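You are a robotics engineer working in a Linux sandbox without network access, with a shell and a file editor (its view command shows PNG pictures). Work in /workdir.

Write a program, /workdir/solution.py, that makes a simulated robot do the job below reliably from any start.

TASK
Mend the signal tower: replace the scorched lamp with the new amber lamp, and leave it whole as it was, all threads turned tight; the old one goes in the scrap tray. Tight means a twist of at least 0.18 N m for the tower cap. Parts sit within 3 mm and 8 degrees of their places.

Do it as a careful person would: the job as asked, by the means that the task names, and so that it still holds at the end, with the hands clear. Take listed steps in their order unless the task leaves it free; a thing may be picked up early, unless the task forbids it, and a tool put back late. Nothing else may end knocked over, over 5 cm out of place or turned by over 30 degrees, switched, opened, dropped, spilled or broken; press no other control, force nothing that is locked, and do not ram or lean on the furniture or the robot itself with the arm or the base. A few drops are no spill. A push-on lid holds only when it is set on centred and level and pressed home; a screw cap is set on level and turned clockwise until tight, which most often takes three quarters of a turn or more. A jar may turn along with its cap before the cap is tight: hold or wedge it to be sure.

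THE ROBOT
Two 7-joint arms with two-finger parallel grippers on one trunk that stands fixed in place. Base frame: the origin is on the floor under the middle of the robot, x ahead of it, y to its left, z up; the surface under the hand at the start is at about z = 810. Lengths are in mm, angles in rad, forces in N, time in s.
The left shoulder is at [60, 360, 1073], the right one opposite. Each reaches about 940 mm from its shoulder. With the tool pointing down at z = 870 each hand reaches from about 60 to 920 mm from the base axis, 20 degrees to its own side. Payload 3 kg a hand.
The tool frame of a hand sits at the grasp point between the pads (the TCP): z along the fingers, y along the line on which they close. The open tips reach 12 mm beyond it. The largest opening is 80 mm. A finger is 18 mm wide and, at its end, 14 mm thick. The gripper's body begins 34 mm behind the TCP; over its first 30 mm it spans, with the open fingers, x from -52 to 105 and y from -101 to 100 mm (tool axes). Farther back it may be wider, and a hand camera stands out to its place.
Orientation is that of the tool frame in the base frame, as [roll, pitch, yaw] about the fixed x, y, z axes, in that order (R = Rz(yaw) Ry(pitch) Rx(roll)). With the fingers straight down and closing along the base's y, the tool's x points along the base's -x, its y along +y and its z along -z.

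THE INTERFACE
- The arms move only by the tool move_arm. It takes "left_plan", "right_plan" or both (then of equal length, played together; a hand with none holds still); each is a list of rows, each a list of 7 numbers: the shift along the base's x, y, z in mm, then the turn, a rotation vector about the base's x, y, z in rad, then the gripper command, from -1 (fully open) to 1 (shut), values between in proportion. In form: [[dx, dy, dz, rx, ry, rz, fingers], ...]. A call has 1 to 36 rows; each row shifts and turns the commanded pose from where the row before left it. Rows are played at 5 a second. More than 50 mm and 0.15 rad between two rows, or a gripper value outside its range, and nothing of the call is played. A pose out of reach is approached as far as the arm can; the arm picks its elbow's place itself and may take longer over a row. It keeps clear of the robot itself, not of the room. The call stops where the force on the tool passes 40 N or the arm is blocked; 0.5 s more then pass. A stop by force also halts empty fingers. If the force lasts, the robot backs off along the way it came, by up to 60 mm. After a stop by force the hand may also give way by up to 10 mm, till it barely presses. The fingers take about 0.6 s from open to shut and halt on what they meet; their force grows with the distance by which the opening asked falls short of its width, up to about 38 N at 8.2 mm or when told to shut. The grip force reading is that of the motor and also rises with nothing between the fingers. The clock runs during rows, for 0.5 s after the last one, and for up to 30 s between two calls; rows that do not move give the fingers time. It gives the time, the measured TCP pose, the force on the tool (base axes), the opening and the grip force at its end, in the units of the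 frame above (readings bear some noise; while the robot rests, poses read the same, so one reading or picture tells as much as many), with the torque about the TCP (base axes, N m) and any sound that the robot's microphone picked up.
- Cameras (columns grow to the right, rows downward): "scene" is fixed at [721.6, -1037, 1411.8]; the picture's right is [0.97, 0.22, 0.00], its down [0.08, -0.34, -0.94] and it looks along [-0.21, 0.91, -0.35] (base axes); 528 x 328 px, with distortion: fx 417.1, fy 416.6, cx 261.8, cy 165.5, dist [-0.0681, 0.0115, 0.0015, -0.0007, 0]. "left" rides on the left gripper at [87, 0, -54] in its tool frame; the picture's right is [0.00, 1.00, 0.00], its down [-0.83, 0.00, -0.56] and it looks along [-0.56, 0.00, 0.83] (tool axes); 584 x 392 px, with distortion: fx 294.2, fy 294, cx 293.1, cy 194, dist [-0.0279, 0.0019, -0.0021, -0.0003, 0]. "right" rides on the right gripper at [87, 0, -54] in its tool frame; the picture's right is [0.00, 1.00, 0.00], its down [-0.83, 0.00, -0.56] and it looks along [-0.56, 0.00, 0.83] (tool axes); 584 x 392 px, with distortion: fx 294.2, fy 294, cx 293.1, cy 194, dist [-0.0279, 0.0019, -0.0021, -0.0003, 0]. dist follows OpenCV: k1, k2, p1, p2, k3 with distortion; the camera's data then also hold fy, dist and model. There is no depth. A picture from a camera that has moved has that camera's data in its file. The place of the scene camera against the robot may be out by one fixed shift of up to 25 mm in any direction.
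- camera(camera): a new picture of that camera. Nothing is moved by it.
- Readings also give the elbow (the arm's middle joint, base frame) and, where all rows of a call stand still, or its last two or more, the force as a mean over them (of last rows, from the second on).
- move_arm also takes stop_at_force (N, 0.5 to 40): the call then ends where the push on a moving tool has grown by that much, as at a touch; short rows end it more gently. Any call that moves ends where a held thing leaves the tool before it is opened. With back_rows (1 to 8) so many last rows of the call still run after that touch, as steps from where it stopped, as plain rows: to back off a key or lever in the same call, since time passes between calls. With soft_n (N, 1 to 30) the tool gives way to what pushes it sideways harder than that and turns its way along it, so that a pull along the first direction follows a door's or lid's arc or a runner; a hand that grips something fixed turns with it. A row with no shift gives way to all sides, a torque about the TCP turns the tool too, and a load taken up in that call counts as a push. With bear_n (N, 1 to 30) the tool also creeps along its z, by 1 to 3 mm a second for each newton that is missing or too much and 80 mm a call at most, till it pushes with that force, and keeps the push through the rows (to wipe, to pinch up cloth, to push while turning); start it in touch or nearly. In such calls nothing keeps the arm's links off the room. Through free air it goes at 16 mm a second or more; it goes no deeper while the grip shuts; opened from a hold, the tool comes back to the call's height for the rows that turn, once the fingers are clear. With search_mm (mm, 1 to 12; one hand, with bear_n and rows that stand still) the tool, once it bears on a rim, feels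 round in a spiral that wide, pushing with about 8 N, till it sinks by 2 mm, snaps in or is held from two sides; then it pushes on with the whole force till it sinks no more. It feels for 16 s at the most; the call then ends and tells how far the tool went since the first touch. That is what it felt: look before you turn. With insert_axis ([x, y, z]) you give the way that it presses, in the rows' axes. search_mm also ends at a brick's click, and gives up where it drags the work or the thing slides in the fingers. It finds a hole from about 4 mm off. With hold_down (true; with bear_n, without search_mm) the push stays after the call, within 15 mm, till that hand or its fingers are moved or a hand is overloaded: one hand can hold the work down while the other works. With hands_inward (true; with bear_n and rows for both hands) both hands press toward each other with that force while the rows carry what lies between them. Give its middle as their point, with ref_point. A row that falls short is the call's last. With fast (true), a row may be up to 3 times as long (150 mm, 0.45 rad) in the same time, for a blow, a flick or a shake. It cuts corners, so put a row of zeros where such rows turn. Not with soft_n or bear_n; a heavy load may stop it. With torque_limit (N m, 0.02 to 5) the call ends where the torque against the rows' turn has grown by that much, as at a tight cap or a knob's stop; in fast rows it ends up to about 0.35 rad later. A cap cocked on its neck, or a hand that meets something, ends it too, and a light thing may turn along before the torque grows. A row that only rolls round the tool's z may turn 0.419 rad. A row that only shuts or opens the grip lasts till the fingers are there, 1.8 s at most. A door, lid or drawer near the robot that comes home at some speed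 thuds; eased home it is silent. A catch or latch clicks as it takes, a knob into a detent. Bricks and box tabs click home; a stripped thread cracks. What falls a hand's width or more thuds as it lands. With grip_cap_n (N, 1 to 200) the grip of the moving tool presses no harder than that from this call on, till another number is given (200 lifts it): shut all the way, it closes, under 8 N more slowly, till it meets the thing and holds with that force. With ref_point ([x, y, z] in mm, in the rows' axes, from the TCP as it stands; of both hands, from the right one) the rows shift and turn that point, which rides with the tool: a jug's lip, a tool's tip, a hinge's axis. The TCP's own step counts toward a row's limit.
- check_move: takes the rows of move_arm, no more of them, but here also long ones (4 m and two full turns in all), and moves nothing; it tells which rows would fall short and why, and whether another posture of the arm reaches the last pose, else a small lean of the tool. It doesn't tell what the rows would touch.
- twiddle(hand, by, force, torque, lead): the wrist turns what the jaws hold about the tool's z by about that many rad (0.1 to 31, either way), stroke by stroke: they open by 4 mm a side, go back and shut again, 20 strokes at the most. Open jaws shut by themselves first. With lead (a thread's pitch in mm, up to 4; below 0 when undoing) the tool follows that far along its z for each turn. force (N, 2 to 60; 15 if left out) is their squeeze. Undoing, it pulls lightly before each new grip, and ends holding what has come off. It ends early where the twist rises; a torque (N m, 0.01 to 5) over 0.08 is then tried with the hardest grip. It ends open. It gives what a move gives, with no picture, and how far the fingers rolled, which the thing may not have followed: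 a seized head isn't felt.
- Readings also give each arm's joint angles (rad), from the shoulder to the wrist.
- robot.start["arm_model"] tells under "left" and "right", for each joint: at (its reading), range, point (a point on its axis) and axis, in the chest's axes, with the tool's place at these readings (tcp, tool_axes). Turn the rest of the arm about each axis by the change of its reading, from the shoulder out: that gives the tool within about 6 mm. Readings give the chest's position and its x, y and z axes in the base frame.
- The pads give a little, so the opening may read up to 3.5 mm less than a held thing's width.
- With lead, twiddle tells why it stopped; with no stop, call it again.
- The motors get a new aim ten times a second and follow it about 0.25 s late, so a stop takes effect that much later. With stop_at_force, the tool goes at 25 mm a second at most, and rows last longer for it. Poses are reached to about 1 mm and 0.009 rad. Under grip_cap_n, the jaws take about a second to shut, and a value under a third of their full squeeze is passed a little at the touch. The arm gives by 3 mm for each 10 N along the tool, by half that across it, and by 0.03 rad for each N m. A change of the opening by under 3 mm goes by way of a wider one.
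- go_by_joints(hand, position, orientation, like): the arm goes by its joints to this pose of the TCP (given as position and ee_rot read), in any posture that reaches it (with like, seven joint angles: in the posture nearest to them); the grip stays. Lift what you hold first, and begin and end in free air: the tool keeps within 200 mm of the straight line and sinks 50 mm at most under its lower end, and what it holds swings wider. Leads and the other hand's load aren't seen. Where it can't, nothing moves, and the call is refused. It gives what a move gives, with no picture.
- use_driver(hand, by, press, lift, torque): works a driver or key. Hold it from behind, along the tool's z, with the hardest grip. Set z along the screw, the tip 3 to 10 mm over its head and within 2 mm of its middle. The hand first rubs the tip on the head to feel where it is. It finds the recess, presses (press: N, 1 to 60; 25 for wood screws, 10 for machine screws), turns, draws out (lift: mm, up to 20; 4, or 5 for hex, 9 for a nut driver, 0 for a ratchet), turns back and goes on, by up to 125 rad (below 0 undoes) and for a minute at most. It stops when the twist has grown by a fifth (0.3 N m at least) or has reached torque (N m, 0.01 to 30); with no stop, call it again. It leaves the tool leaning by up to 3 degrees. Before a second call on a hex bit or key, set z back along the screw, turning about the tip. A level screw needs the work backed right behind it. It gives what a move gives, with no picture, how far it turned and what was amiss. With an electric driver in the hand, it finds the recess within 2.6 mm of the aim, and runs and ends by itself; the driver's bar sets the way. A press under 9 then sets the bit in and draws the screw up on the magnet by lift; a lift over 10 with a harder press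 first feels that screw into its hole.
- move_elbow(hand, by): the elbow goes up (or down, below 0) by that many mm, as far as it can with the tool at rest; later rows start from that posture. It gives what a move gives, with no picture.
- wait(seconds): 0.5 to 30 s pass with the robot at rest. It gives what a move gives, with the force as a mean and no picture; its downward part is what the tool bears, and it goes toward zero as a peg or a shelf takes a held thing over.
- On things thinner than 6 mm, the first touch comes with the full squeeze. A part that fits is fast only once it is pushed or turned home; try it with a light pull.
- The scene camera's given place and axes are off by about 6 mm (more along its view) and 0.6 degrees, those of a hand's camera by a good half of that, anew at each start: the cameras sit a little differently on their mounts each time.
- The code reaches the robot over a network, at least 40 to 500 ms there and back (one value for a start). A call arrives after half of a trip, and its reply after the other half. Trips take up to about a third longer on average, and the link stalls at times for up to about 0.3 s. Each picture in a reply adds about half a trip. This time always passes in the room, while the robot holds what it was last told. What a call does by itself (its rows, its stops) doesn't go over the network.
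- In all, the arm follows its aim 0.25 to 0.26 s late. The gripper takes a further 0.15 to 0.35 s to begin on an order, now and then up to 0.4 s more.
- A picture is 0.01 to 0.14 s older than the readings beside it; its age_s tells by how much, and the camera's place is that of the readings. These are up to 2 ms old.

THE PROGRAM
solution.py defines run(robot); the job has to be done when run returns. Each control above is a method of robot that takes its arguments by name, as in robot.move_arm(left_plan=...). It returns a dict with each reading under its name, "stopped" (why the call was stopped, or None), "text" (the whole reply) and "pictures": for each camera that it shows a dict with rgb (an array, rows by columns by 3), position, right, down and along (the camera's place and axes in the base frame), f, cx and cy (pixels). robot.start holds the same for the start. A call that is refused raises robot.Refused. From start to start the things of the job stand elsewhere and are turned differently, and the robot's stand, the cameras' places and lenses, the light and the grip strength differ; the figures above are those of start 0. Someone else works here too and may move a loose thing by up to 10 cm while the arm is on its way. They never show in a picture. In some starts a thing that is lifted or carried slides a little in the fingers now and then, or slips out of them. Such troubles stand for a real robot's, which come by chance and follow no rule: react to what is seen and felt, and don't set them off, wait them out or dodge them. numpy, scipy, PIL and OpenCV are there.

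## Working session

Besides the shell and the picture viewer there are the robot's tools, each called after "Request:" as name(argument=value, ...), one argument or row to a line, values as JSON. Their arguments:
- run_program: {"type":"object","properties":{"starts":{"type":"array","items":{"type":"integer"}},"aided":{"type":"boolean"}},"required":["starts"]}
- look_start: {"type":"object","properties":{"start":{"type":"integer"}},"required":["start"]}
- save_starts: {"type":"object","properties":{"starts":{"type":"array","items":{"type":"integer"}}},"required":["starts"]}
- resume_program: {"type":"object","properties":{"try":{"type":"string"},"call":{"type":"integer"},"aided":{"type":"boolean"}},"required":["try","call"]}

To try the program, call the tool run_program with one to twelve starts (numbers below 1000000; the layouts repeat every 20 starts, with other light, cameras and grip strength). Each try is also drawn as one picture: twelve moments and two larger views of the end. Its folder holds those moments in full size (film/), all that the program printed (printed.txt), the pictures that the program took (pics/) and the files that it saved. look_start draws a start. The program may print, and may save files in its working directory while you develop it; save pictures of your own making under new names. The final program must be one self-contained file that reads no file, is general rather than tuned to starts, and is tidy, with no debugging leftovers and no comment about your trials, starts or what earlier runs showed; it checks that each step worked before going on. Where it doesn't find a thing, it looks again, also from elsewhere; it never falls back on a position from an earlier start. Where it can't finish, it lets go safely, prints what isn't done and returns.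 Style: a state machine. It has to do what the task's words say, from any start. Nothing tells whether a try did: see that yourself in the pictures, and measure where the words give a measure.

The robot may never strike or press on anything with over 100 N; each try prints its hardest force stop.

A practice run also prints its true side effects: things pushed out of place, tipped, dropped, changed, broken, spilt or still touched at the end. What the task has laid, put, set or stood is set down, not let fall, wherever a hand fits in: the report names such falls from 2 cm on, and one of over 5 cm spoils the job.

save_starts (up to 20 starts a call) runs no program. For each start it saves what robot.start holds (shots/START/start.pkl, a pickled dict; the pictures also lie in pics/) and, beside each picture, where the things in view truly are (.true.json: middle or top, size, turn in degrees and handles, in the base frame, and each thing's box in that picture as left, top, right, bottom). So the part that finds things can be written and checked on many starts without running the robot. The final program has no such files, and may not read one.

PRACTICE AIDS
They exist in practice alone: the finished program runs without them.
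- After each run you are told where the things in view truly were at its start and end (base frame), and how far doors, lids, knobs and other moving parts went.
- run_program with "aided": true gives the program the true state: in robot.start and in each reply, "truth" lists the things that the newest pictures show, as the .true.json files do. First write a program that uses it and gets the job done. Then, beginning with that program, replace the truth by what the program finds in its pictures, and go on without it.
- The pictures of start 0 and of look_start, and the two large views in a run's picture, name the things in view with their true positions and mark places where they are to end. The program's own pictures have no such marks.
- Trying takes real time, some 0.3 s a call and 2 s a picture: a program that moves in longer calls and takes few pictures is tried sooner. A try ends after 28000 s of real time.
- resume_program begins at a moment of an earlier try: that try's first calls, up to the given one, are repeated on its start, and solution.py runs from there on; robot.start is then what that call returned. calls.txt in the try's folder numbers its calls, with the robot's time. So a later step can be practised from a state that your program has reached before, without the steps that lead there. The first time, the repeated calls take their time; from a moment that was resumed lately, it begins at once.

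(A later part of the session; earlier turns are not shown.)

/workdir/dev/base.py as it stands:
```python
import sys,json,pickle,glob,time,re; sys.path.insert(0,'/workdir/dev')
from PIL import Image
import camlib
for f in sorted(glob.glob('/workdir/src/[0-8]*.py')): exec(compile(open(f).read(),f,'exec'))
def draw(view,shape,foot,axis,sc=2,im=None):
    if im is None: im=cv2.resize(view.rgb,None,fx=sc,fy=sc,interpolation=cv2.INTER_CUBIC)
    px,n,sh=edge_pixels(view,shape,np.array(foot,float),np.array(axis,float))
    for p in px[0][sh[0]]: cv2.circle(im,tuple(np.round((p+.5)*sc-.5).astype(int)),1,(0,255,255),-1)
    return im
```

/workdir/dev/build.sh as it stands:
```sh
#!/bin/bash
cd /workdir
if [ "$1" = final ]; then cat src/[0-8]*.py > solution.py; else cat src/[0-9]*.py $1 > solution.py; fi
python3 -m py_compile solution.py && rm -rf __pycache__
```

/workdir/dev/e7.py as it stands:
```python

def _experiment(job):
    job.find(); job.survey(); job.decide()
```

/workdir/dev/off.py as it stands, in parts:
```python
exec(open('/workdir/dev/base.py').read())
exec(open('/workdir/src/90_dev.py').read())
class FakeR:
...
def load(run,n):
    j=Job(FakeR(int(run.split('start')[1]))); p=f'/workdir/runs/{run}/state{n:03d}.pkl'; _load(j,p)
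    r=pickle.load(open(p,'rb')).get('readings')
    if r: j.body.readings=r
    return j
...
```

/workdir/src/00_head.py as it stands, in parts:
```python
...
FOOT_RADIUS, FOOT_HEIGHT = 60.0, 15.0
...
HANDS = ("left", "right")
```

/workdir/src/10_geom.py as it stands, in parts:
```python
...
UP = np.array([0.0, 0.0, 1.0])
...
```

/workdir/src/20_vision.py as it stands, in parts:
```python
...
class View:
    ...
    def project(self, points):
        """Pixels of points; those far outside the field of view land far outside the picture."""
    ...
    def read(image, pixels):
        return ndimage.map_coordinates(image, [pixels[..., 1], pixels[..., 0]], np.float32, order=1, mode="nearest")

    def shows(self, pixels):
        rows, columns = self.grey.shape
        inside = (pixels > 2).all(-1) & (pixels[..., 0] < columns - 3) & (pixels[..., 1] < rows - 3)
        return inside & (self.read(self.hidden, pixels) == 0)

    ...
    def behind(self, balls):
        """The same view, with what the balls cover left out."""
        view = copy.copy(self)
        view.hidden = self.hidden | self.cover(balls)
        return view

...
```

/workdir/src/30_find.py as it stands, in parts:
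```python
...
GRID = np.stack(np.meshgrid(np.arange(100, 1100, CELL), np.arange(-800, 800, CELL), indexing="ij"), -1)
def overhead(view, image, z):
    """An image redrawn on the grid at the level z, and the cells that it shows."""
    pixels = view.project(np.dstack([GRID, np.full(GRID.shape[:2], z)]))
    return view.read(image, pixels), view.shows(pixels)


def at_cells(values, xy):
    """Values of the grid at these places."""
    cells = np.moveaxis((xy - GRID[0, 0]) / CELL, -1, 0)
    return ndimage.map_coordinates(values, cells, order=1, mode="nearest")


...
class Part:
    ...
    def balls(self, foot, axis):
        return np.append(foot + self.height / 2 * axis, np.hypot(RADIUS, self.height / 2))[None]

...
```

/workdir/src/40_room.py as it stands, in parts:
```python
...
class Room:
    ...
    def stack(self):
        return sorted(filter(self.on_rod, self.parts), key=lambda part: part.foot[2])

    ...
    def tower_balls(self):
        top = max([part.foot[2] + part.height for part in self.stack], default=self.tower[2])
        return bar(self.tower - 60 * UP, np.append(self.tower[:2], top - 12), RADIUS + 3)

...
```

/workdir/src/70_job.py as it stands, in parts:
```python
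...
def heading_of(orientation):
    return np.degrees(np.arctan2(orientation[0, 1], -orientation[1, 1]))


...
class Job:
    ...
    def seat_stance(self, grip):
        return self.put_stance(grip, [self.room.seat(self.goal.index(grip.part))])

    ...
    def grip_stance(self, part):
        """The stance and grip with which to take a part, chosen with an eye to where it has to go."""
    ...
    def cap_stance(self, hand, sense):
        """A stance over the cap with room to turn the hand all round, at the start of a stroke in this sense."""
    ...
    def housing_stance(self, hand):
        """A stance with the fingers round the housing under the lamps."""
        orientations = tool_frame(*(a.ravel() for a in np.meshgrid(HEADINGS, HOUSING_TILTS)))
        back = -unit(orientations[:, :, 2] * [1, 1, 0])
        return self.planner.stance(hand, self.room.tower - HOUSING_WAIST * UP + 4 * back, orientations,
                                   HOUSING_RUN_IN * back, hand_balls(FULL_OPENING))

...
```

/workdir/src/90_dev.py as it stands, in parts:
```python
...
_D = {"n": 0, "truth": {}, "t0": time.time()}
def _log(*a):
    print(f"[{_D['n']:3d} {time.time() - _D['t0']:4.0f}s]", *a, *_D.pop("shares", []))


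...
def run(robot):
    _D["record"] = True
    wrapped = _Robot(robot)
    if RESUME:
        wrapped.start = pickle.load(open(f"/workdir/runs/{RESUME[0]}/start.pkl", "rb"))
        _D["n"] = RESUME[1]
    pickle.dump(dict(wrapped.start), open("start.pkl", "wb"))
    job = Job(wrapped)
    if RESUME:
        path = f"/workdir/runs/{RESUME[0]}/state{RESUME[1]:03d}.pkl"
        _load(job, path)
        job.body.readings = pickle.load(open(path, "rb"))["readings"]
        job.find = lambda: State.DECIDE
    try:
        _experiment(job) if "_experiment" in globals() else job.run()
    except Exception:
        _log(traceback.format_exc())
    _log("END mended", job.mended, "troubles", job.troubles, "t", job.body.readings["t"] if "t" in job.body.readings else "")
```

```bash
cd /workdir; python3 - <<'EOF'
p='src/90_dev.py'; s=open(p).read()
s=s.replace('''    print(f"[{_D['n']:3d} {time.time() - _D['t0']:4.0f}s]", *a, *_D.pop("shares", []))
''','''    _print(f"[{_D['n']:3d} {time.time() - _D['t0']:4.0f}s]", *a, *_D.pop("shares", []), file=_D.get("log"), flush=True)


_print = print


def print(*a):
    if _D.get("log"):
        _log("!!", *a)
    _print(f"[{_D['n']}]", *a)
''')
s=s.replace('''    _D["record"] = True
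''','''    _D["record"] = True
    _D["log"] = open("log.txt", "w")
''')
s=s.replace('''        _log(traceback.format_exc())
    _log("END mended"''','''        print(traceback.format_exc())
    print("END mended"''')
s=s.replace('''job.body.readings["t"] if "t" in job.body.readings else "")''','''"real %.0f" % (time.time() - _D["t0"]))''')
open(p,'w').write(s)
EOF
dev/build.sh dev/e7.py
```

```text
(no output)
```

Request:
run_program(
  starts=[1,2,4,5,6,7,8,9,10,11,12,13],
  aided=true,
)

```text
start 1: the program ran to its end; ended at 53 s after 27 calls; force stops 0; side effects: none; picture: runs/014_start1/film.png
truly, at the start (base frame, mm): blue lamp middle [730.0, 30.0, 916.0], turned -90.0 degrees; green lamp middle [730.0, 30.0, 954.0], turned -90.0 degrees; amber lamp middle [790.0, 134.0, 831.0], turned -175.0 degrees; red lamp middle [730.0, 30.0, 1030.0], turned -90.0 degrees; tower cap middle [730.0, 30.0, 1059.0], turned -90.0 degrees; scorched lamp middle [730.0, 30.0, 992.0], turned -90.0 degrees; scrap tray top [750.0, -200.0, 814.0], turned -93.0 degrees; near mouse wheel middle [950.0, 164.0, 1142.0], turned to 0.0 degrees (shut 0.0, open 360.0); near computer button middle [908.0, 158.0, 1048.0], slid to -0.0 (shut 0.0, open 2.0); near mouse middle [968.0, 187.0, 1137.0], turned -128.0 degrees
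truly, at the end (base frame, mm): blue lamp middle [730.0, 30.0, 916.0], turned -90.0 degrees; green lamp middle [730.0, 30.0, 954.0], turned -90.0 degrees; amber lamp middle [790.0, 134.0, 831.0], turned -175.0 degrees; red lamp middle [730.0, 30.0, 1030.0], turned -90.0 degrees; tower cap middle [730.0, 30.0, 1059.0], turned -90.0 degrees; scorched lamp middle [730.0, 30.0, 992.0], turned -90.0 degrees; scrap tray top [750.0, -200.0, 814.0], turned -93.0 degrees; signal tower base middle [730.0, 30.0, 937.0], turned -90.0 degrees; near computer button middle [908.0, 158.0, 1048.0], slid to -0.0 (shut 0.0, open 2.0); scrap tray middle [750.0, -200.0, 825.0], turned -93.0 degrees; near mouse middle [968.0, 187.0, 1137.0], turned -128.0 degrees
truly, parts that move: near mouse wheel turns from 0 (shut) to 360 (open) degrees: 0 at the start, 0 to 0 on the way, 0 at the end; near computer button slides from 0 (shut) to 2 (open) mm: -0 at the start, -0 to -0 on the way, -0 at the end; stabiliser button slides from 0 (shut) to 2 (open) mm: -0 at the start, -0 to -0 on the way, -0 at the end
[27] END mended False troubles 0 t real 189

start 2: the program ran to its end; ended at 61 s after 27 calls; force stops 0; side effects: none; picture: runs/014_start2/film.png
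truly, at the start (base frame, mm): blue lamp middle [730.0, 30.0, 916.0], turned -90.0 degrees; green lamp middle [730.0, 30.0, 954.0], turned -90.0 degrees; amber lamp middle [599.0, 160.0, 831.0], turned 78.0 degrees; red lamp middle [730.0, 30.0, 1030.0], turned -90.0 degrees; tower cap middle [730.0, 30.0, 1059.0], turned -90.0 degrees; scorched lamp middle [730.0, 30.0, 992.0], turned -90.0 degrees; scrap tray top [750.0, -200.0, 814.0], turned -93.0 degrees
truly, at the end (base frame, mm): blue lamp middle [730.0, 30.0, 916.0], turned -90.0 degrees; green lamp middle [730.0, 30.0, 954.0], turned -90.0 degrees; amber lamp middle [599.0, 160.0, 831.0], turned 78.0 degrees; red lamp middle [730.0, 30.0, 1030.0], turned -90.0 degrees; tower cap middle [730.0, 30.0, 1059.0], turned -90.0 degrees; scorched lamp middle [730.0, 30.0, 992.0], turned -90.0 degrees; scrap tray top [750.0, -200.0, 814.0], turned -93.0 degrees; signal tower base middle [730.0, 30.0, 937.0], turned -90.0 degrees; near computer button middle [908.0, 158.0, 1048.0], slid to -0.0 (shut 0.0, open 2.0); scrap tray middle [750.0, -200.0, 825.0], turned -93.0 degrees; near mouse middle [968.0, 187.0, 1137.0], turned -128.0 degrees
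truly, parts that move: near computer button slides from 0 (shut) to 2 (open) mm: -0 at the start, -0 to -0 on the way, -0 at the end; near mouse wheel turns from 0 (shut) to 360 (open) degrees: 0 at the start, 0 to 0 on the way, 0 at the end; stabiliser button slides from 0 (shut) to 2 (open) mm: -0 at the start, -0 to -0 on the way, -0 at the end
[27] END mended False troubles 0 t real 188

start 4: the program ran to its end; ended at 53 s after 26 calls; force stops 0; side effects: none; picture: runs/014_start4/film.png
truly, at the start (base frame, mm): blue lamp middle [680.0, -20.0, 916.0], turned -90.0 degrees; green lamp middle [680.0, -20.0, 954.0], turned -90.0 degrees; amber lamp middle [716.0, 70.0, 831.0], turned 153.0 degrees; red lamp middle [680.0, -20.0, 1030.0], turned -90.0 degrees; tower cap middle [680.0, -20.0, 1059.0], turned -90.0 degrees; scorched lamp middle [680.0, -20.0, 992.0], turned -90.0 degrees; scrap tray top [700.0, -250.0, 814.0], turned -93.0 degrees; near computer button middle [858.0, 108.0, 1048.0], slid to -0.0 (shut 0.0, open 2.0); near mouse middle [918.0, 137.0, 1137.0], turned -128.0 degrees; signal tower base middle [680.0, -20.0, 937.0], turned -90.0 degrees; stabiliser button middle [889.0, 246.0, 879.0], slid to -0.0 (shut 0.0, open 2.0)
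truly, at the end (base frame, mm): blue lamp middle [680.0, -20.0, 916.0], turned -90.0 degrees; green lamp middle [680.0, -20.0, 954.0], turned -90.0 degrees; amber lamp middle [716.0, 70.0, 831.0], turned 153.0 degrees; red lamp middle [680.0, -20.0, 1030.0], turned -90.0 degrees; tower cap middle [680.0, -20.0, 1059.0], turned -90.0 degrees; scorched lamp middle [680.0, -20.0, 992.0], turned -90.0 degrees; scrap tray top [700.0, -250.0, 814.0], turned -93.0 degrees; signal tower base middle [680.0, -20.0, 937.0], turned -90.0 degrees; near computer button middle [858.0, 108.0, 1048.0], slid to -0.0 (shut 0.0, open 2.0); scrap tray middle [700.0, -250.0, 825.0], turned -93.0 degrees; near mouse middle [918.0, 137.0, 1137.0], turned -128.0 degrees; stabiliser button middle [889.0, 246.0, 879.0], slid to -0.0 (shut 0.0, open 2.0)
truly, parts that move: near computer button slides from 0 (shut) to 2 (open) mm: -0 at the start, -0 to -0 on the way, -0 at the end; stabiliser button slides from 0 (shut) to 2 (open) mm: -0 at the start, -0 to -0 on the way, -0 at the end
[26] END mended False troubles 0 t real 196

start 5: the program ran to its end; ended at 57 s after 27 calls; force stops 0; side effects: none; picture: runs/014_start5/film.png
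truly, at the start (base frame, mm): blue lamp middle [630.0, 80.0, 916.0], turned -90.0 degrees; green lamp middle [630.0, 80.0, 954.0], turned -90.0 degrees; amber lamp middle [724.0, 109.0, 831.0], turned -74.0 degrees; red lamp middle [630.0, 80.0, 1030.0], turned -90.0 degrees; tower cap middle [630.0, 80.0, 1059.0], turned -90.0 degrees; scorched lamp middle [630.0, 80.0, 992.0], turned -90.0 degrees; scrap tray top [650.0, -150.0, 814.0], turned -93.0 degrees; scrap tray middle [650.0, -150.0, 825.0], turned -93.0 degrees; near mouse wheel middle [850.0, 214.0, 1142.0], turned to 0.0 degrees (shut 0.0, open 360.0)
truly, at the end (base frame, mm): blue lamp middle [630.0, 80.0, 916.0], turned -90.0 degrees; green lamp middle [630.0, 80.0, 954.0], turned -90.0 degrees; amber lamp middle [724.0, 109.0, 831.0], turned -74.0 degrees; red lamp middle [630.0, 80.0, 1030.0], turned -90.0 degrees; tower cap middle [630.0, 80.0, 1059.0], turned -90.0 degrees; scorched lamp middle [630.0, 80.0, 992.0], turned -90.0 degrees; scrap tray top [650.0, -150.0, 814.0], turned -93.0 degrees; signal tower base middle [630.0, 80.0, 937.0], turned -90.0 degrees; scrap tray middle [650.0, -150.0, 825.0], turned -93.0 degrees; near mouse middle [868.0, 237.0, 1137.0], turned -128.0 degrees
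truly, parts that move: near mouse wheel turns from 0 (shut) to 360 (open) degrees: 0 at the start, 0 to 0 on the way, 0 at the end; near computer button slides from 0 (shut) to 2 (open) mm: -0 at the start, -0 to -0 on the way, -0 at the end; stabiliser button slides from 0 (shut) to 2 (open) mm: -0 at the start, -0 to -0 on the way, -0 at the end
[27] END mended False troubles 0 t real 195

start 6: the program ran to its end; ended at 57 s after 27 calls; force stops 0; side effects: none; picture: runs/014_start6/film.png
truly, at the start (base frame, mm): blue lamp middle [730.0, 30.0, 916.0], turned -90.0 degrees; green lamp middle [730.0, 30.0, 954.0], turned -90.0 degrees; amber lamp middle [807.0, 89.0, 831.0], turned 66.0 degrees; red lamp middle [730.0, 30.0, 1030.0], turned -90.0 degrees; tower cap middle [730.0, 30.0, 1059.0], turned -90.0 degrees; scorched lamp middle [730.0, 30.0, 992.0], turned -90.0 degrees; scrap tray top [750.0, -200.0, 814.0], turned -93.0 degrees
truly, at the end (base frame, mm): blue lamp middle [730.0, 30.0, 916.0], turned -90.0 degrees; green lamp middle [730.0, 30.0, 954.0], turned -90.0 degrees; amber lamp middle [807.0, 89.0, 831.0], turned 66.0 degrees; red lamp middle [730.0, 30.0, 1030.0], turned -90.0 degrees; tower cap middle [730.0, 30.0, 1059.0], turned -90.0 degrees; scorched lamp middle [730.0, 30.0, 992.0], turned -90.0 degrees; scrap tray top [750.0, -200.0, 814.0], turned -93.0 degrees; signal tower base middle [730.0, 30.0, 937.0], turned -90.0 degrees; near computer button middle [908.0, 158.0, 1048.0], slid to -0.0 (shut 0.0, open 2.0); scrap tray middle [750.0, -200.0, 825.0], turned -93.0 degrees; near mouse middle [968.0, 187.0, 1137.0], turned -128.0 degrees
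truly, parts that move: near computer button slides from 0 (shut) to 2 (open) mm: -0 at the start, -0 to -0 on the way, -0 at the end; near mouse wheel turns from 0 (shut) to 360 (open) degrees: 0 at the start, 0 to 0 on the way, 0 at the end; stabiliser button slides from 0 (shut) to 2 (open) mm: -0 at the start, -0 to -0 on the way, -0 at the end
[27] END mended False troubles 0 t real 186

start 7: the program ran to its end; ended at 59 s after 25 calls; force stops 0; side effects: none; picture: runs/014_start7/film.png
truly, at the start (base frame, mm): blue lamp middle [630.0, 80.0, 916.0], turned -90.0 degrees; green lamp middle [630.0, 80.0, 954.0], turned -90.0 degrees; amber lamp middle [541.0, 262.0, 831.0], turned 45.0 degrees; red lamp middle [630.0, 80.0, 1030.0], turned -90.0 degrees; tower cap middle [630.0, 80.0, 1059.0], turned -90.0 degrees; scorched lamp middle [630.0, 80.0, 992.0], turned -90.0 degrees; scrap tray top [650.0, -150.0, 814.0], turned -93.0 degrees; near computer button middle [808.0, 208.0, 1048.0], slid to -0.0 (shut 0.0, open 2.0); scrap tray middle [650.0, -150.0, 825.0], turned -93.0 degrees
truly, at the end (base frame, mm): blue lamp middle [630.0, 80.0, 916.0], turned -90.0 degrees; green lamp middle [630.0, 80.0, 954.0], turned -90.0 degrees; amber lamp middle [541.0, 262.0, 831.0], turned 45.0 degrees; red lamp middle [630.0, 80.0, 1030.0], turned -90.0 degrees; tower cap middle [630.0, 80.0, 1059.0], turned -90.0 degrees; scorched lamp middle [630.0, 80.0, 992.0], turned -90.0 degrees; scrap tray top [650.0, -150.0, 814.0], turned -93.0 degrees; signal tower base middle [630.0, 80.0, 937.0], turned -90.0 degrees; scrap tray middle [650.0, -150.0, 825.0], turned -93.0 degrees; near mouse middle [868.0, 237.0, 1137.0], turned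 -128.0 degrees; stabiliser button middle [839.0, 346.0, 879.0], slid to -0.0 (shut 0.0, open 2.0)
truly, parts that move: near computer button slides from 0 (shut) to 2 (open) mm: -0 at the start, -0 to -0 on the way, -0 at the end; stabiliser button slides from 0 (shut) to 2 (open) mm: -0 at the start, -0 to -0 on the way, -0 at the end
[25] END mended False troubles 0 t real 191

start 8: the program ran to its end; ended at 51 s after 25 calls; force stops 0; side effects: none; picture: runs/014_start8/film.png
truly, at the start (base frame, mm): blue lamp middle [630.0, -20.0, 916.0], turned -90.0 degrees; green lamp middle [630.0, -20.0, 954.0], turned -90.0 degrees; amber lamp middle [661.0, 159.0, 831.0], turned 48.0 degrees; red lamp middle [630.0, -20.0, 1030.0], turned -90.0 degrees; tower cap middle [630.0, -20.0, 1059.0], turned -90.0 degrees; scorched lamp middle [630.0, -20.0, 992.0], turned -90.0 degrees; scrap tray top [650.0, -250.0, 814.0], turned -93.0 degrees; near mouse middle [868.0, 137.0, 1137.0], turned -128.0 degrees; near computer button middle [808.0, 108.0, 1048.0], slid to -0.0 (shut 0.0, open 2.0)
truly, at the end (base frame, mm): blue lamp middle [630.0, -20.0, 916.0], turned -90.0 degrees; green lamp middle [630.0, -20.0, 954.0], turned -90.0 degrees; amber lamp middle [661.0, 159.0, 831.0], turned 48.0 degrees; red lamp middle [630.0, -20.0, 1030.0], turned -90.0 degrees; tower cap middle [630.0, -20.0, 1059.0], turned -90.0 degrees; scorched lamp middle [630.0, -20.0, 992.0], turned -90.0 degrees; scrap tray top [650.0, -250.0, 814.0], turned -93.0 degrees; signal tower base middle [630.0, -20.0, 937.0], turned -90.0 degrees; near computer button middle [808.0, 108.0, 1048.0], slid to -0.0 (shut 0.0, open 2.0); scrap tray middle [650.0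, -250.0, 825.0], turned -93.0 degrees; near mouse middle [868.0, 137.0, 1137.0], turned -128.0 degrees
truly, parts that move: near computer button slides from 0 (shut) to 2 (open) mm: -0 at the start, -0 to -0 on the way, -0 at the end; stabiliser button slides from 0 (shut) to 2 (open) mm: -0 at the start, -0 to -0 on the way, -0 at the end
[25] END mended False troubles 0 t real 188

start 9: the program ran to its end; ended at 65 s after 25 calls; force stops 0; side effects: none; picture: runs/014_start9/film.png
truly, at the start (base frame, mm): blue lamp middle [630.0, -20.0, 916.0], turned -90.0 degrees; green lamp middle [630.0, -20.0, 954.0], turned -90.0 degrees; amber lamp middle [679.0, 155.0, 831.0], turned -125.0 degrees; red lamp middle [630.0, -20.0, 1030.0], turned -90.0 degrees; tower cap middle [630.0, -20.0, 1059.0], turned -90.0 degrees; scorched lamp middle [630.0, -20.0, 992.0], turned -90.0 degrees; scrap tray top [650.0, -250.0, 814.0], turned -93.0 degrees; near mouse wheel middle [850.0, 114.0, 1142.0], turned to 0.0 degrees (shut 0.0, open 360.0); near mouse middle [868.0, 137.0, 1137.0], turned -128.0 degrees; near computer button middle [808.0, 108.0, 1048.0], slid to -0.0 (shut 0.0, open 2.0)
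truly, at the end (base frame, mm): blue lamp middle [630.0, -20.0, 916.0], turned -90.0 degrees; green lamp middle [630.0, -20.0, 954.0], turned -90.0 degrees; amber lamp middle [679.0, 155.0, 831.0], turned -125.0 degrees; red lamp middle [630.0, -20.0, 1030.0], turned -90.0 degrees; tower cap middle [630.0, -20.0, 1059.0], turned -90.0 degrees; scorched lamp middle [630.0, -20.0, 992.0], turned -90.0 degrees; scrap tray top [650.0, -250.0, 814.0], turned -93.0 degrees; signal tower base middle [630.0, -20.0, 937.0], turned -90.0 degrees; near computer button middle [808.0, 108.0, 1048.0], slid to -0.0 (shut 0.0, open 2.0); scrap tray middle [650.0, -250.0, 825.0], turned -93.0 degrees; near mouse middle [868.0, 137.0, 1137.0], turned -128.0 degrees; stabiliser button middle [839.0, 246.0, 879.0], slid to -0.0 (shut 0.0, open 2.0)
truly, parts that move: near mouse wheel turns from 0 (shut) to 360 (open) degrees: 0 at the start, 0 to 0 on the way, 0 at the end; near computer button slides from 0 (shut) to 2 (open) mm: -0 at the start, -0 to -0 on the way, -0 at the end; stabiliser button slides from 0 (shut) to 2 (open) mm: -0 at the start, -0 to -0 on the way, -0 at the end
[25] END mended False troubles 0 t real 182

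start 10: the program ran to its end; ended at 61 s after 28 calls; force stops 0; side effects: none; picture: runs/014_start10/film.png
truly, at the start (base frame, mm): blue lamp middle [630.0, -70.0, 916.0], turned -90.0 degrees; green lamp middle [630.0, -70.0, 954.0], turned -90.0 degrees; amber lamp middle [569.0, 139.0, 831.0], turned -132.0 degrees; red lamp middle [630.0, -70.0, 1030.0], turned -90.0 degrees; tower cap middle [630.0, -70.0, 1059.0], turned -90.0 degrees; scorched lamp middle [630.0, -70.0, 992.0], turned -90.0 degrees; scrap tray top [650.0, -300.0, 814.0], turned -93.0 degrees; near mouse wheel middle [850.0, 64.0, 1142.0], turned to 0.0 degrees (shut 0.0, open 360.0); near computer button middle [808.0, 58.0, 1048.0], slid to -0.0 (shut 0.0, open 2.0)
truly, at the end (base frame, mm): blue lamp middle [630.0, -70.0, 916.0], turned -90.0 degrees; green lamp middle [630.0, -70.0, 954.0], turned -90.0 degrees; amber lamp middle [569.0, 139.0, 831.0], turned -132.0 degrees; red lamp middle [630.0, -70.0, 1030.0], turned -90.0 degrees; tower cap middle [630.0, -70.0, 1059.0], turned -90.0 degrees; scorched lamp middle [630.0, -70.0, 992.0], turned -90.0 degrees; scrap tray top [650.0, -300.0, 814.0], turned -93.0 degrees; signal tower base middle [630.0, -70.0, 937.0], turned -90.0 degrees; near computer button middle [808.0, 58.0, 1048.0], slid to -0.0 (shut 0.0, open 2.0); scrap tray middle [650.0, -300.0, 825.0], turned -93.0 degrees; near mouse middle [868.0, 87.0, 1137.0], turned -128.0 degrees
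truly, parts that move: near mouse wheel turns from 0 (shut) to 360 (open) degrees: 0 at the start, 0 to 0 on the way, 0 at the end; near computer button slides from 0 (shut) to 2 (open) mm: -0 at the start, -0 to -0 on the way, -0 at the end; stabiliser button slides from 0 (shut) to 2 (open) mm: -0 at the start, -0 to -0 on the way, -0 at the end
[28] END mended False troubles 0 t real 205

start 11: the program ran to its end; ended at 60 s after 25 calls; force stops 0; side effects: none; picture: runs/014_start11/film.png
truly, at the start (base frame, mm): blue lamp middle [630.0, -20.0, 916.0], turned -90.0 degrees; green lamp middle [630.0, -20.0, 954.0], turned -90.0 degrees; amber lamp middle [611.0, 80.0, 831.0], turned -126.0 degrees; red lamp middle [630.0, -20.0, 1030.0], turned -90.0 degrees; tower cap middle [630.0, -20.0, 1059.0], turned -90.0 degrees; scorched lamp middle [630.0, -20.0, 992.0], turned -90.0 degrees; scrap tray top [650.0, -250.0, 814.0], turned -93.0 degrees; near mouse wheel middle [850.0, 114.0, 1142.0], turned to 0.0 degrees (shut 0.0, open 360.0); near mouse middle [868.0, 137.0, 1137.0], turned -128.0 degrees; near computer button middle [808.0, 108.0, 1048.0], slid to -0.0 (shut 0.0, open 2.0); scrap tray middle [650.0, -250.0, 825.0], turned -93.0 degrees
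truly, at the end (base frame, mm): blue lamp middle [630.0, -20.0, 916.0], turned -90.0 degrees; green lamp middle [630.0, -20.0, 954.0], turned -90.0 degrees; amber lamp middle [611.0, 80.0, 831.0], turned -126.0 degrees; red lamp middle [630.0, -20.0, 1030.0], turned -90.0 degrees; tower cap middle [630.0, -20.0, 1059.0], turned -90.0 degrees; scorched lamp middle [630.0, -20.0, 992.0], turned -90.0 degrees; scrap tray top [650.0, -250.0, 814.0], turned -93.0 degrees; signal tower base middle [630.0, -20.0, 937.0], turned -90.0 degrees; near computer button middle [808.0, 108.0, 1048.0], slid to -0.0 (shut 0.0, open 2.0); scrap tray middle [650.0, -250.0, 825.0], turned -93.0 degrees; near mouse middle [868.0, 137.0, 1137.0], turned -128.0 degrees
truly, parts that move: near mouse wheel turns from 0 (shut) to 360 (open) degrees: 0 at the start, 0 to 0 on the way, 0 at the end; near computer button slides from 0 (shut) to 2 (open) mm: -0 at the start, -0 to -0 on the way, -0 at the end; stabiliser button slides from 0 (shut) to 2 (open) mm: -0 at the start, -0 to -0 on the way, -0 at the end
[25] END mended False troubles 0 t real 194

start 12: the program ran to its end; ended at 56 s after 26 calls; force stops 0; side effects: none; picture: runs/014_start12/film.png
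truly, at the start (base frame, mm): blue lamp middle [680.0, 30.0, 916.0], turned -90.0 degrees; green lamp middle [680.0, 30.0, 954.0], turned -90.0 degrees; amber lamp middle [746.0, -41.0, 831.0], turned -139.0 degrees; red lamp middle [680.0, 30.0, 1030.0], turned -90.0 degrees; tower cap middle [680.0, 30.0, 1059.0], turned -90.0 degrees; scorched lamp middle [680.0, 30.0, 992.0], turned -90.0 degrees; scrap tray top [700.0, -200.0, 814.0], turned -93.0 degrees; near mouse wheel middle [900.0, 164.0, 1142.0], turned to 0.0 degrees (shut 0.0, open 360.0); near computer button middle [858.0, 158.0, 1048.0], slid to -0.0 (shut 0.0, open 2.0); near mouse middle [918.0, 187.0, 1137.0], turned -128.0 degrees
truly, at the end (base frame, mm): blue lamp middle [680.0, 30.0, 916.0], turned -90.0 degrees; green lamp middle [680.0, 30.0, 954.0], turned -90.0 degrees; amber lamp middle [746.0, -41.0, 831.0], turned -139.0 degrees; red lamp middle [680.0, 30.0, 1030.0], turned -90.0 degrees; tower cap middle [680.0, 30.0, 1059.0], turned -90.0 degrees; scorched lamp middle [680.0, 30.0, 992.0], turned -90.0 degrees; scrap tray top [700.0, -200.0, 814.0], turned -93.0 degrees; signal tower base middle [680.0, 30.0, 937.0], turned -90.0 degrees; near computer button middle [858.0, 158.0, 1048.0], slid to -0.0 (shut 0.0, open 2.0); scrap tray middle [700.0, -200.0, 825.0], turned -93.0 degrees; near mouse middle [918.0, 187.0, 1137.0], turned -128.0 degrees
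truly, parts that move: near mouse wheel turns from 0 (shut) to 360 (open) degrees: 0 at the start, 0 to 0 on the way, 0 at the end; near computer button slides from 0 (shut) to 2 (open) mm: -0 at the start, -0 to -0 on the way, -0 at the end; stabiliser button slides from 0 (shut) to 2 (open) mm: -0 at the start, -0 to -0 on the way, -0 at the end
[26] END mended False troubles 0 t real 204

start 13: the program ran to its end; ended at 51 s after 24 calls; force stops 0; side effects: none; picture: runs/014_start13/film.png
truly, at the start (base frame, mm): blue lamp middle [580.0, 130.0, 916.0], turned -90.0 degrees; green lamp middle [580.0, 130.0, 954.0], turned -90.0 degrees; amber lamp middle [628.0, 329.0, 831.0], turned 91.0 degrees; red lamp middle [580.0, 130.0, 1030.0], turned -90.0 degrees; tower cap middle [580.0, 130.0, 1059.0], turned -90.0 degrees; scorched lamp middle [580.0, 130.0, 992.0], turned -90.0 degrees; scrap tray top [600.0, -100.0, 814.0], turned -93.0 degrees; near mouse wheel middle [800.0, 264.0, 1142.0], turned to 0.0 degrees (shut 0.0, open 360.0); near mouse middle [818.0, 287.0, 1137.0], turned -128.0 degrees; near computer button middle [758.0, 258.0, 1048.0], slid to -0.0 (shut 0.0, open 2.0)
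truly, at the end (base frame, mm): blue lamp middle [580.0, 130.0, 916.0], turned -90.0 degrees; green lamp middle [580.0, 130.0, 954.0], turned -90.0 degrees; amber lamp middle [628.0, 329.0, 831.0], turned 91.0 degrees; red lamp middle [580.0, 130.0, 1030.0], turned -90.0 degrees; tower cap middle [580.0, 130.0, 1059.0], turned -90.0 degrees; scorched lamp middle [580.0, 130.0, 992.0], turned -90.0 degrees; scrap tray top [600.0, -100.0, 814.0], turned -93.0 degrees; signal tower base middle [580.0, 130.0, 937.0], turned -90.0 degrees; scrap tray middle [600.0, -100.0, 825.0], turned -93.0 degrees; near mouse middle [818.0, 287.0, 1137.0], turned -128.0 degrees
truly, parts that move: near mouse wheel turns from 0 (shut) to 360 (open) degrees: 0 at the start, 0 to 0 on the way, 0 at the end; near computer button slides from 0 (shut) to 2 (open) mm: -0 at the start, -0 to -0 on the way, -0 at the end; stabiliser button slides from 0 (shut) to 2 (open) mm: -0 at the start, -0 to -0 on the way, -0 at the end
[24] END mended False troubles 0 t real 193
```

```bash
cd /workdir; for s in 1 2 4 5 6 7 8 9 10 11 12 13; do echo -n "$s: "; grep "tower \[" runs/014_start$s/log.txt | cut -c20- | tr '\n' ' '; grep -o "brate:[0-9.]*" runs/014_start$s/log.txt | tr '\n' ' '; grep "parts:" runs/014_start$s/log.txt | tail -1 | sed -e 's/.*err/err/' -e 's/tilt.*tray/tray/' -e 's/part:.*//'; done
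cat > dev/p1.py <<'EOF'
exec(open('/workdir/dev/off.py').read())
def surveyed(run):
    n=int(sorted(glob.glob(f'/workdir/runs/{run}/state*.pkl'))[0][-7:-4]); return load(run,n)
def ds(s): return 'None' if s is None else f"{s.hand[0]} h{heading_of(s.orientation):.0f} t{np.degrees(np.arctan2(s.orientation[2,0],-s.orientation[2,2])):.0f} c{s.cost:.2f}"
RUNS=['013_start0','013_start3']+[f'014_start{s}' for s in (1,2,4,5,6,7,8,9,10,11,12,13)]
EOF
cat > dev/t.py <<'EOF'
exec(open('/workdir/dev/p1.py').read())
ims=[]
for run in RUNS:
    j=surveyed(run)
    print(run,j.room.tower[:2],'cap',[ds(j.cap_stance(h,1)) for h in HANDS],'hold',[ds(j.housing_stance(h)) for h in HANDS])
    ims.append(cv2.imread(f'runs/{run}/map.png')[20:220,30:370])
ims+= [ims[0]*0]*2
cv2.imwrite('dev/m.png',np.vstack([np.hstack(ims[i:i+4]) for i in range(0,16,4)]))
EOF
python3 dev/t.py
```

```text
1: r [730.3  30.3 895.2] [0.3 0.3 0.7] brate:0.87 err [-0.1  0.3  0.7] tray [ 750.7 -202.3  810. ] 
2: r [730.   29.1 895.1] [-0.  -0.9  0.6] brate:0.87 err [-0.8 -0.6  0.5] tray [ 750.4 -203.3  810. ]
4: r [679.7 -19.6 895.2] [-0.3  0.4  0.7] brate:0.81 err [-0.7  0.9  0.5] tray [ 699.5 -251.6  810. ] 
5: r [630.3  79.3 894.8] [ 0.3 -0.7  0.3] brate:0.75 err [ 0.6 -0.8  0.5] tray [ 650.5 -153.   810. ]
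6: r [730.6  30.2 895.3] [0.6 0.2 0.8] brate:0.87 err [0.8 0.6 0.5] tray [ 751.5 -202.3  810. ]
7: r [629.7  80.  895.8] [-0.3 -0.   1.3] brate:0.88 err [0.2 1.2 0.5] tray [ 649.  -152.4  810. ]
8: r [629.5 -20.2 895. ] [-0.5 -0.2  0.5] brate:0.82 err [-1.2 -0.4  0.5] tray [ 650.  -252.8  810. ] 
9: r [629.9 -19.6 895.3] [-0.1  0.4  0.8] brate:0.83 err [-0.   0.7  0.5] tray [ 650.5 -252.4  810. ] 
10: r [630.  -69.7 895.3] [0.  0.3 0.8] brate:0.82 err [0.2 0.7 0.5] tray [ 650.  -302.1  810.3] 
11: r [629.8 -19.9 895.4] [-0.2  0.1  0.9] brate:0.85 err [-0.3  0.4  0.5] tray [ 650.1 -252.3  810. ] 
12: r [679.9  30.1 894.9] [-0.1  0.1  0.4] brate:0.78 err [-0.1  0.2  0.4] tray [ 700.7 -202.2  810. ] 
13: r [580.1 129.9 896.4] [ 0.1 -0.1  1.9] brate:0.80 err [0.4 1.6 0.5] tray [598.2 -99.7 810. ] 
[0] 013_start0 [580.   80.2] cap ['l h-30 t0 c0.64', 'r h130 t0 c0.60'] hold ['l h60 t83 c1.52', 'r h-40 t83 c1.59']
[0] 013_start3 [629.7 129.2] cap ['l h-20 t0 c0.58', 'r h130 t0 c0.96'] hold ['l h60 t83 c1.69', 'r h-30 t83 c1.80']
[0] 014_start1 [730.3  30.3] cap ['l h-20 t0 c0.91', 'None'] hold ['l h40 t83 c1.59', 'r h-30 t83 c1.66']
[0] 014_start2 [730.   29.1] cap ['l h-20 t0 c0.85', 'None'] hold ['l h40 t83 c1.59', 'r h-20 t83 c1.78']
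[0] 014_start4 [679.7 -19.6] cap ['l h-30 t0 c0.63', 'r h120 t0 c0.54'] hold ['l h40 t83 c1.58', 'r h-50 t83 c1.71']
[0] 014_start5 [630.3  79.3] cap ['l h-20 t0 c0.52', 'r h130 t0 c0.50'] hold ['l h60 t83 c1.55', 'r h-30 t83 c1.61']
[0] 014_start6 [730.6  30.2] cap ['l h-20 t0 c0.94', 'None'] hold ['l h40 t83 c1.59', 'r h-30 t83 c1.66']
[0] 014_start7 [629.7  80. ] cap ['l h-20 t0 c0.68', 'r h130 t0 c0.65'] hold ['l h60 t83 c1.55', 'r h-30 t83 c1.66']
[0] 014_start8 [629.5 -20.2] cap ['l h-30 t0 c1.14', 'r h120 t0 c1.06'] hold ['l h40 t83 c1.55', 'r h-40 t83 c1.59']
[0] 014_start9 [629.9 -19.6] cap ['l h-30 t0 c0.62', 'r h120 t0 c0.55'] hold ['l h40 t83 c1.55', 'r h-50 t83 c1.58']
[0] 014_start10 [630.  -69.7] cap ['l h-40 t0 c1.18', 'r h120 t0 c1.06'] hold ['l h30 t83 c1.56', 'r h-50 t83 c1.61']
[0] 014_start11 [629.8 -19.9] cap ['l h-30 t0 c0.65', 'r h120 t0 c0.58'] hold ['l h40 t83 c1.56', 'r h-40 t83 c1.74']
[0] 014_start12 [679.9  30.1] cap ['l h-30 t0 c0.51', 'r h120 t0 c0.56'] hold ['l h40 t83 c1.60', 'r h-40 t83 c1.60']
[0] 014_start13 [580.1 129.9] cap ['l h-20 t0 c0.44', 'r h140 t0 c0.52'] hold ['l h60 t83 c1.56', 'r h-30 t83 c1.67']
```

View /workdir/dev/m.png

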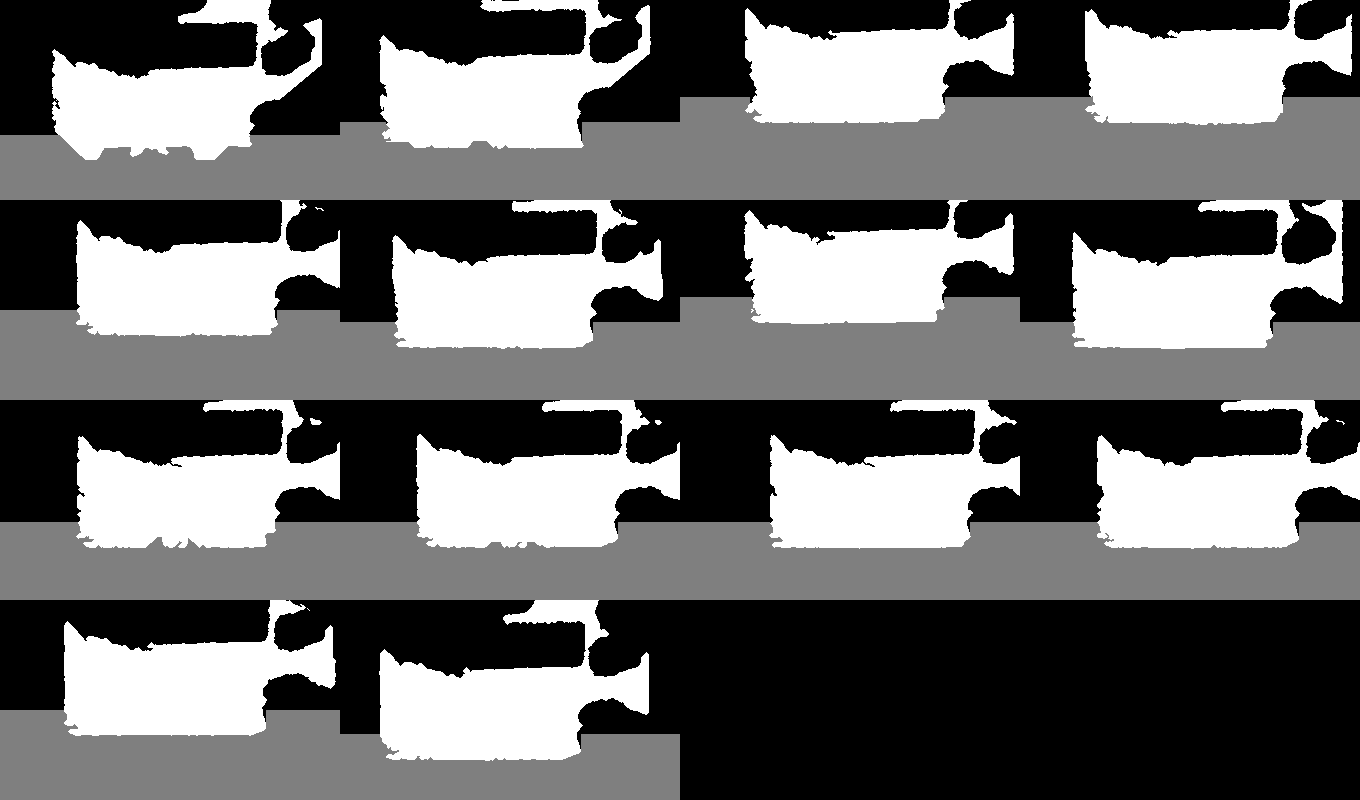

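```bash
cd /workdir; cat > dev/t.py <<'EOF'
exec(open('/workdir/dev/p1.py').read())
for run in RUNS:
    j=surveyed(run); r=j.room
    st=r.stack
    for p in st[2:]: p.foot=None
    t=time.time()
    s,g=j.grip_stance(j.new)
    print(run,(j.new.foot-r.tower)[:2],ds(s),'->',g and ds(j.seat_stance(g)),'%.0fs'%(time.time()-t))
EOF
python3 dev/t.py
```

```text
[0] 013_start0 [ 57.8 168.4] l h-50 t46 c0.78 -> l h80 t46 c0.49 8s
[0] 013_start3 [-91.8 -27.4] l h30 t46 c0.51 -> l h80 t46 c0.50 7s
[0] 014_start1 [ 59.6 104. ] l h-60 t46 c0.87 -> l h-20 t46 c0.54 5s
[0] 014_start2 [-131.8  130.3] l h-140 t46 c0.37 -> l h-20 t46 c0.54 9s
[0] 014_start4 [35.5 90.6] l h-70 t46 c1.11 -> l h40 t46 c0.54 5s
[0] 014_start5 [94.4 28.8] None -> None 3s
[0] 014_start6 [77.2 59.4] None -> None 2s
[0] 014_start7 [-88.6 183.2] l h-160 t46 c0.36 -> l h70 t46 c0.53 9s
[0] 014_start8 [ 30.3 178.7] r h-20 t46 c0.46 -> r h-60 t46 c0.55 8s
[0] 014_start9 [ 49.1 175.2] r h-20 t46 c0.49 -> r h-60 t46 c0.55 8s
[0] 014_start10 [-60.8 209.4] l h70 t46 c0.33 -> l h40 t46 c0.53 8s
[0] 014_start11 [-19.1 100.3] l h-90 t46 c0.53 -> l h50 t46 c0.52 7s
[0] 014_start12 [ 66. -71.] r h-180 t0 c1.72 -> None 3s
[0] 014_start13 [ 48.2 200.7] l h40 t46 c0.61 -> l h80 t46 c0.52 5s
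```

```bash
cd /workdir; cat >> dev/p1.py <<'EOF'
def views_of(j,run,count=6):
    fs=sorted(f for f in glob.glob(f'/workdir/runs/{run}/pics/*.png') if '/000_' not in f)[:count]
    return [pic(j,run,int(f.split('/')[-1][:3])) for f in fs]
EOF
cat > dev/t.py <<'EOF'
exec(open('/workdir/dev/p1.py').read())
run='014_start5'; j=surveyed(run); r=j.room; V=views_of(j,run)
xs=r.tower[0]+np.arange(400,-60,-1.3); ys=r.tower[1]+np.arange(330,-210,-1.3)
P=np.stack(np.meshgrid(xs,ys,[r.desk],indexing='ij'),-1)[:,:,0]
ims=[]
for v in V:
    px=v.project(P); im=np.dstack([v.read(v.rgb[...,c].astype(np.float32),px) for c in range(3)])*v.shows(px)[...,None]
    im=(255*np.clip(im/130,0,1)**0.7).astype(np.uint8)
    b=at_cells(r.bare*1.0,P[...,:2])>.5; e=b^ndimage.binary_erosion(b); im[e]=(0,255,0)
    ims.append(im)
Image.fromarray(np.vstack([np.hstack(ims[:3]),np.hstack(ims[3:])])).save('dev/m.png')
EOF
python3 dev/t.py
```

```text
(no output)
```

View /workdir/dev/m.png

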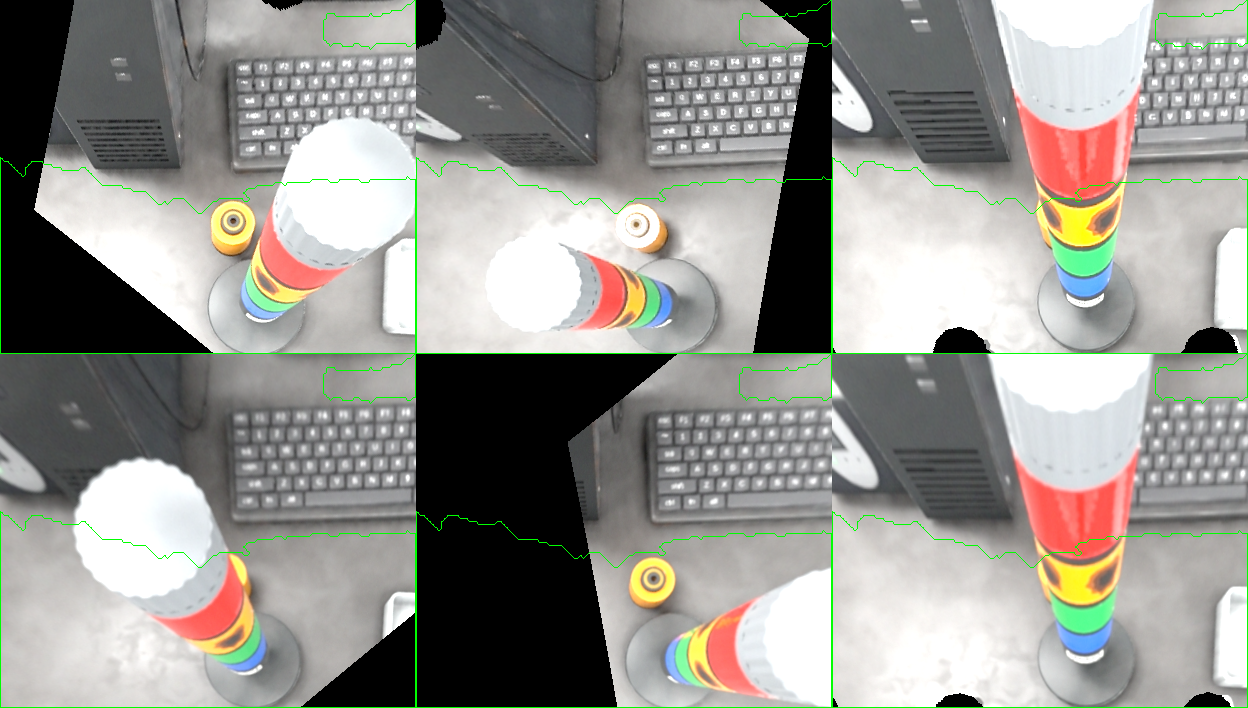

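```bash
cd /workdir; cat > dev/t.py <<'EOF'
exec(open('/workdir/dev/p1.py').read())
def box(r,x0,x1,y0,y1):
    d=GRID-r.tower[:2]; return (d[...,0]>x0)&(d[...,0]<x1)&(d[...,1]>y0)&(d[...,1]<y1)
for run in RUNS:
    j=surveyed(run); r=j.room; V=views_of(j,run)
    rt=np.abs(np.linalg.norm(GRID - r.tower[:2], axis=-1) - FOOT_RADIUS - 45) < 35
    out=[]
    for v in V:
        v=v.behind(np.vstack([r.tower_balls(),j.new.balls(j.new.foot,UP)]))
        tone,shown=overhead(v,np.log(v.grey+10),r.desk)
        if (rt&shown).sum()<300: continue
        tone-=np.median(tone[rt&shown])
        def st(b,q): 
            m=box(r,*b)&shown
            return np.percentile(tone[m],q) if m.sum()>20 else np.nan
        out.append([st((184,240,104,192),90),st((184,240,104,192),50),st((145,168,60,200),10),st((180,300,45,85),20),st((180,300,-200,20),50)])
    out=np.array(out)
    print(run,'pc90',np.nanmax(out[:,0]).round(2),'pc50',np.nanmax(out[:,1]).round(2),'strip',np.round(out[:,2],2).tolist(),'gap',np.round(out[:,3],2).tolist())
EOF
python3 dev/t.py | cut -c5-
```

```text
013_start0 pc90 -1.03 pc50 -1.18 strip [-0.52, nan, -0.46, -0.11, -0.53, -0.29] gap [-0.86, -0.97, -0.63, nan, -0.81, nan]
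013_start3 pc90 -1.0 pc50 -1.17 strip [-0.52, -0.64, -0.44, -0.14, -0.52, -0.19] gap [-0.81, -0.87, -0.57, nan, -0.75, nan]
014_start1 pc90 -0.91 pc50 -1.08 strip [-0.52, -0.54, -0.48, nan, -0.51, -0.41] gap [-0.96, -0.75, -0.61, -0.98, -0.78, nan]
014_start2 pc90 -0.96 pc50 -1.14 strip [-0.51, -0.59, -0.47, nan, -0.54, -0.51] gap [-0.99, -0.79, -0.66, -0.93, -0.74, -0.65]
014_start4 pc90 -1.03 pc50 -1.2 strip [-0.38, -0.53, -0.48, nan, -0.55, -0.51] gap [-0.68, -0.87, -0.63, -0.87, -0.71, -0.63]
014_start5 pc90 -0.92 pc50 -1.15 strip [-0.58, -0.54, -0.41, nan, -0.69, -0.52] gap [-0.82, -0.88, nan, -0.93, -0.91, nan]
014_start6 pc90 -0.88 pc50 -1.09 strip [-0.56, -0.53, -0.49, nan, -0.55, -0.49] gap [-0.96, -0.73, -0.61, -0.9, -0.75, -0.62]
014_start7 pc90 -1.03 pc50 -1.14 strip [-0.5, -0.61, -0.46, nan, -0.6, -0.53] gap [-0.75, -0.91, -0.58, -0.89, -0.8, -0.67]
014_start8 pc90 -1.01 pc50 -1.18 strip [-0.52, -0.6, -0.47, nan, -0.63, -0.58] gap [-0.79, -0.93, -0.58, -1.0, -0.83, -0.72]
014_start9 pc90 -1.01 pc50 -1.19 strip [-0.46, -0.55, -0.48, nan, -0.67, -0.59] gap [-0.71, -0.88, -0.6, -0.92, -0.82, -0.69]
014_start10 pc90 -1.1 pc50 -1.25 strip [-0.5, -0.62, -0.56, nan, -0.67, -0.61] gap [-0.78, -0.96, -0.72, -1.02, -0.9, nan]
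014_start11 pc90 -1.04 pc50 -1.21 strip [-0.48, -0.56, -0.48, nan, -0.63, -0.52] gap [-0.7, -0.87, -0.6, -0.9, -0.81, -0.66]
014_start12 pc90 -0.94 pc50 -1.12 strip [-0.37, -0.46, -0.39, nan, -0.52, -0.46] gap [-0.64, -0.8, -0.51, -1.0, -0.71, -0.58]
014_start13 pc90 -1.01 pc50 -1.14 strip [-0.55, -0.67, -0.5, nan, -0.6, -0.4] gap [-0.85, -1.0, nan, -1.02, -0.89, -0.72]
```

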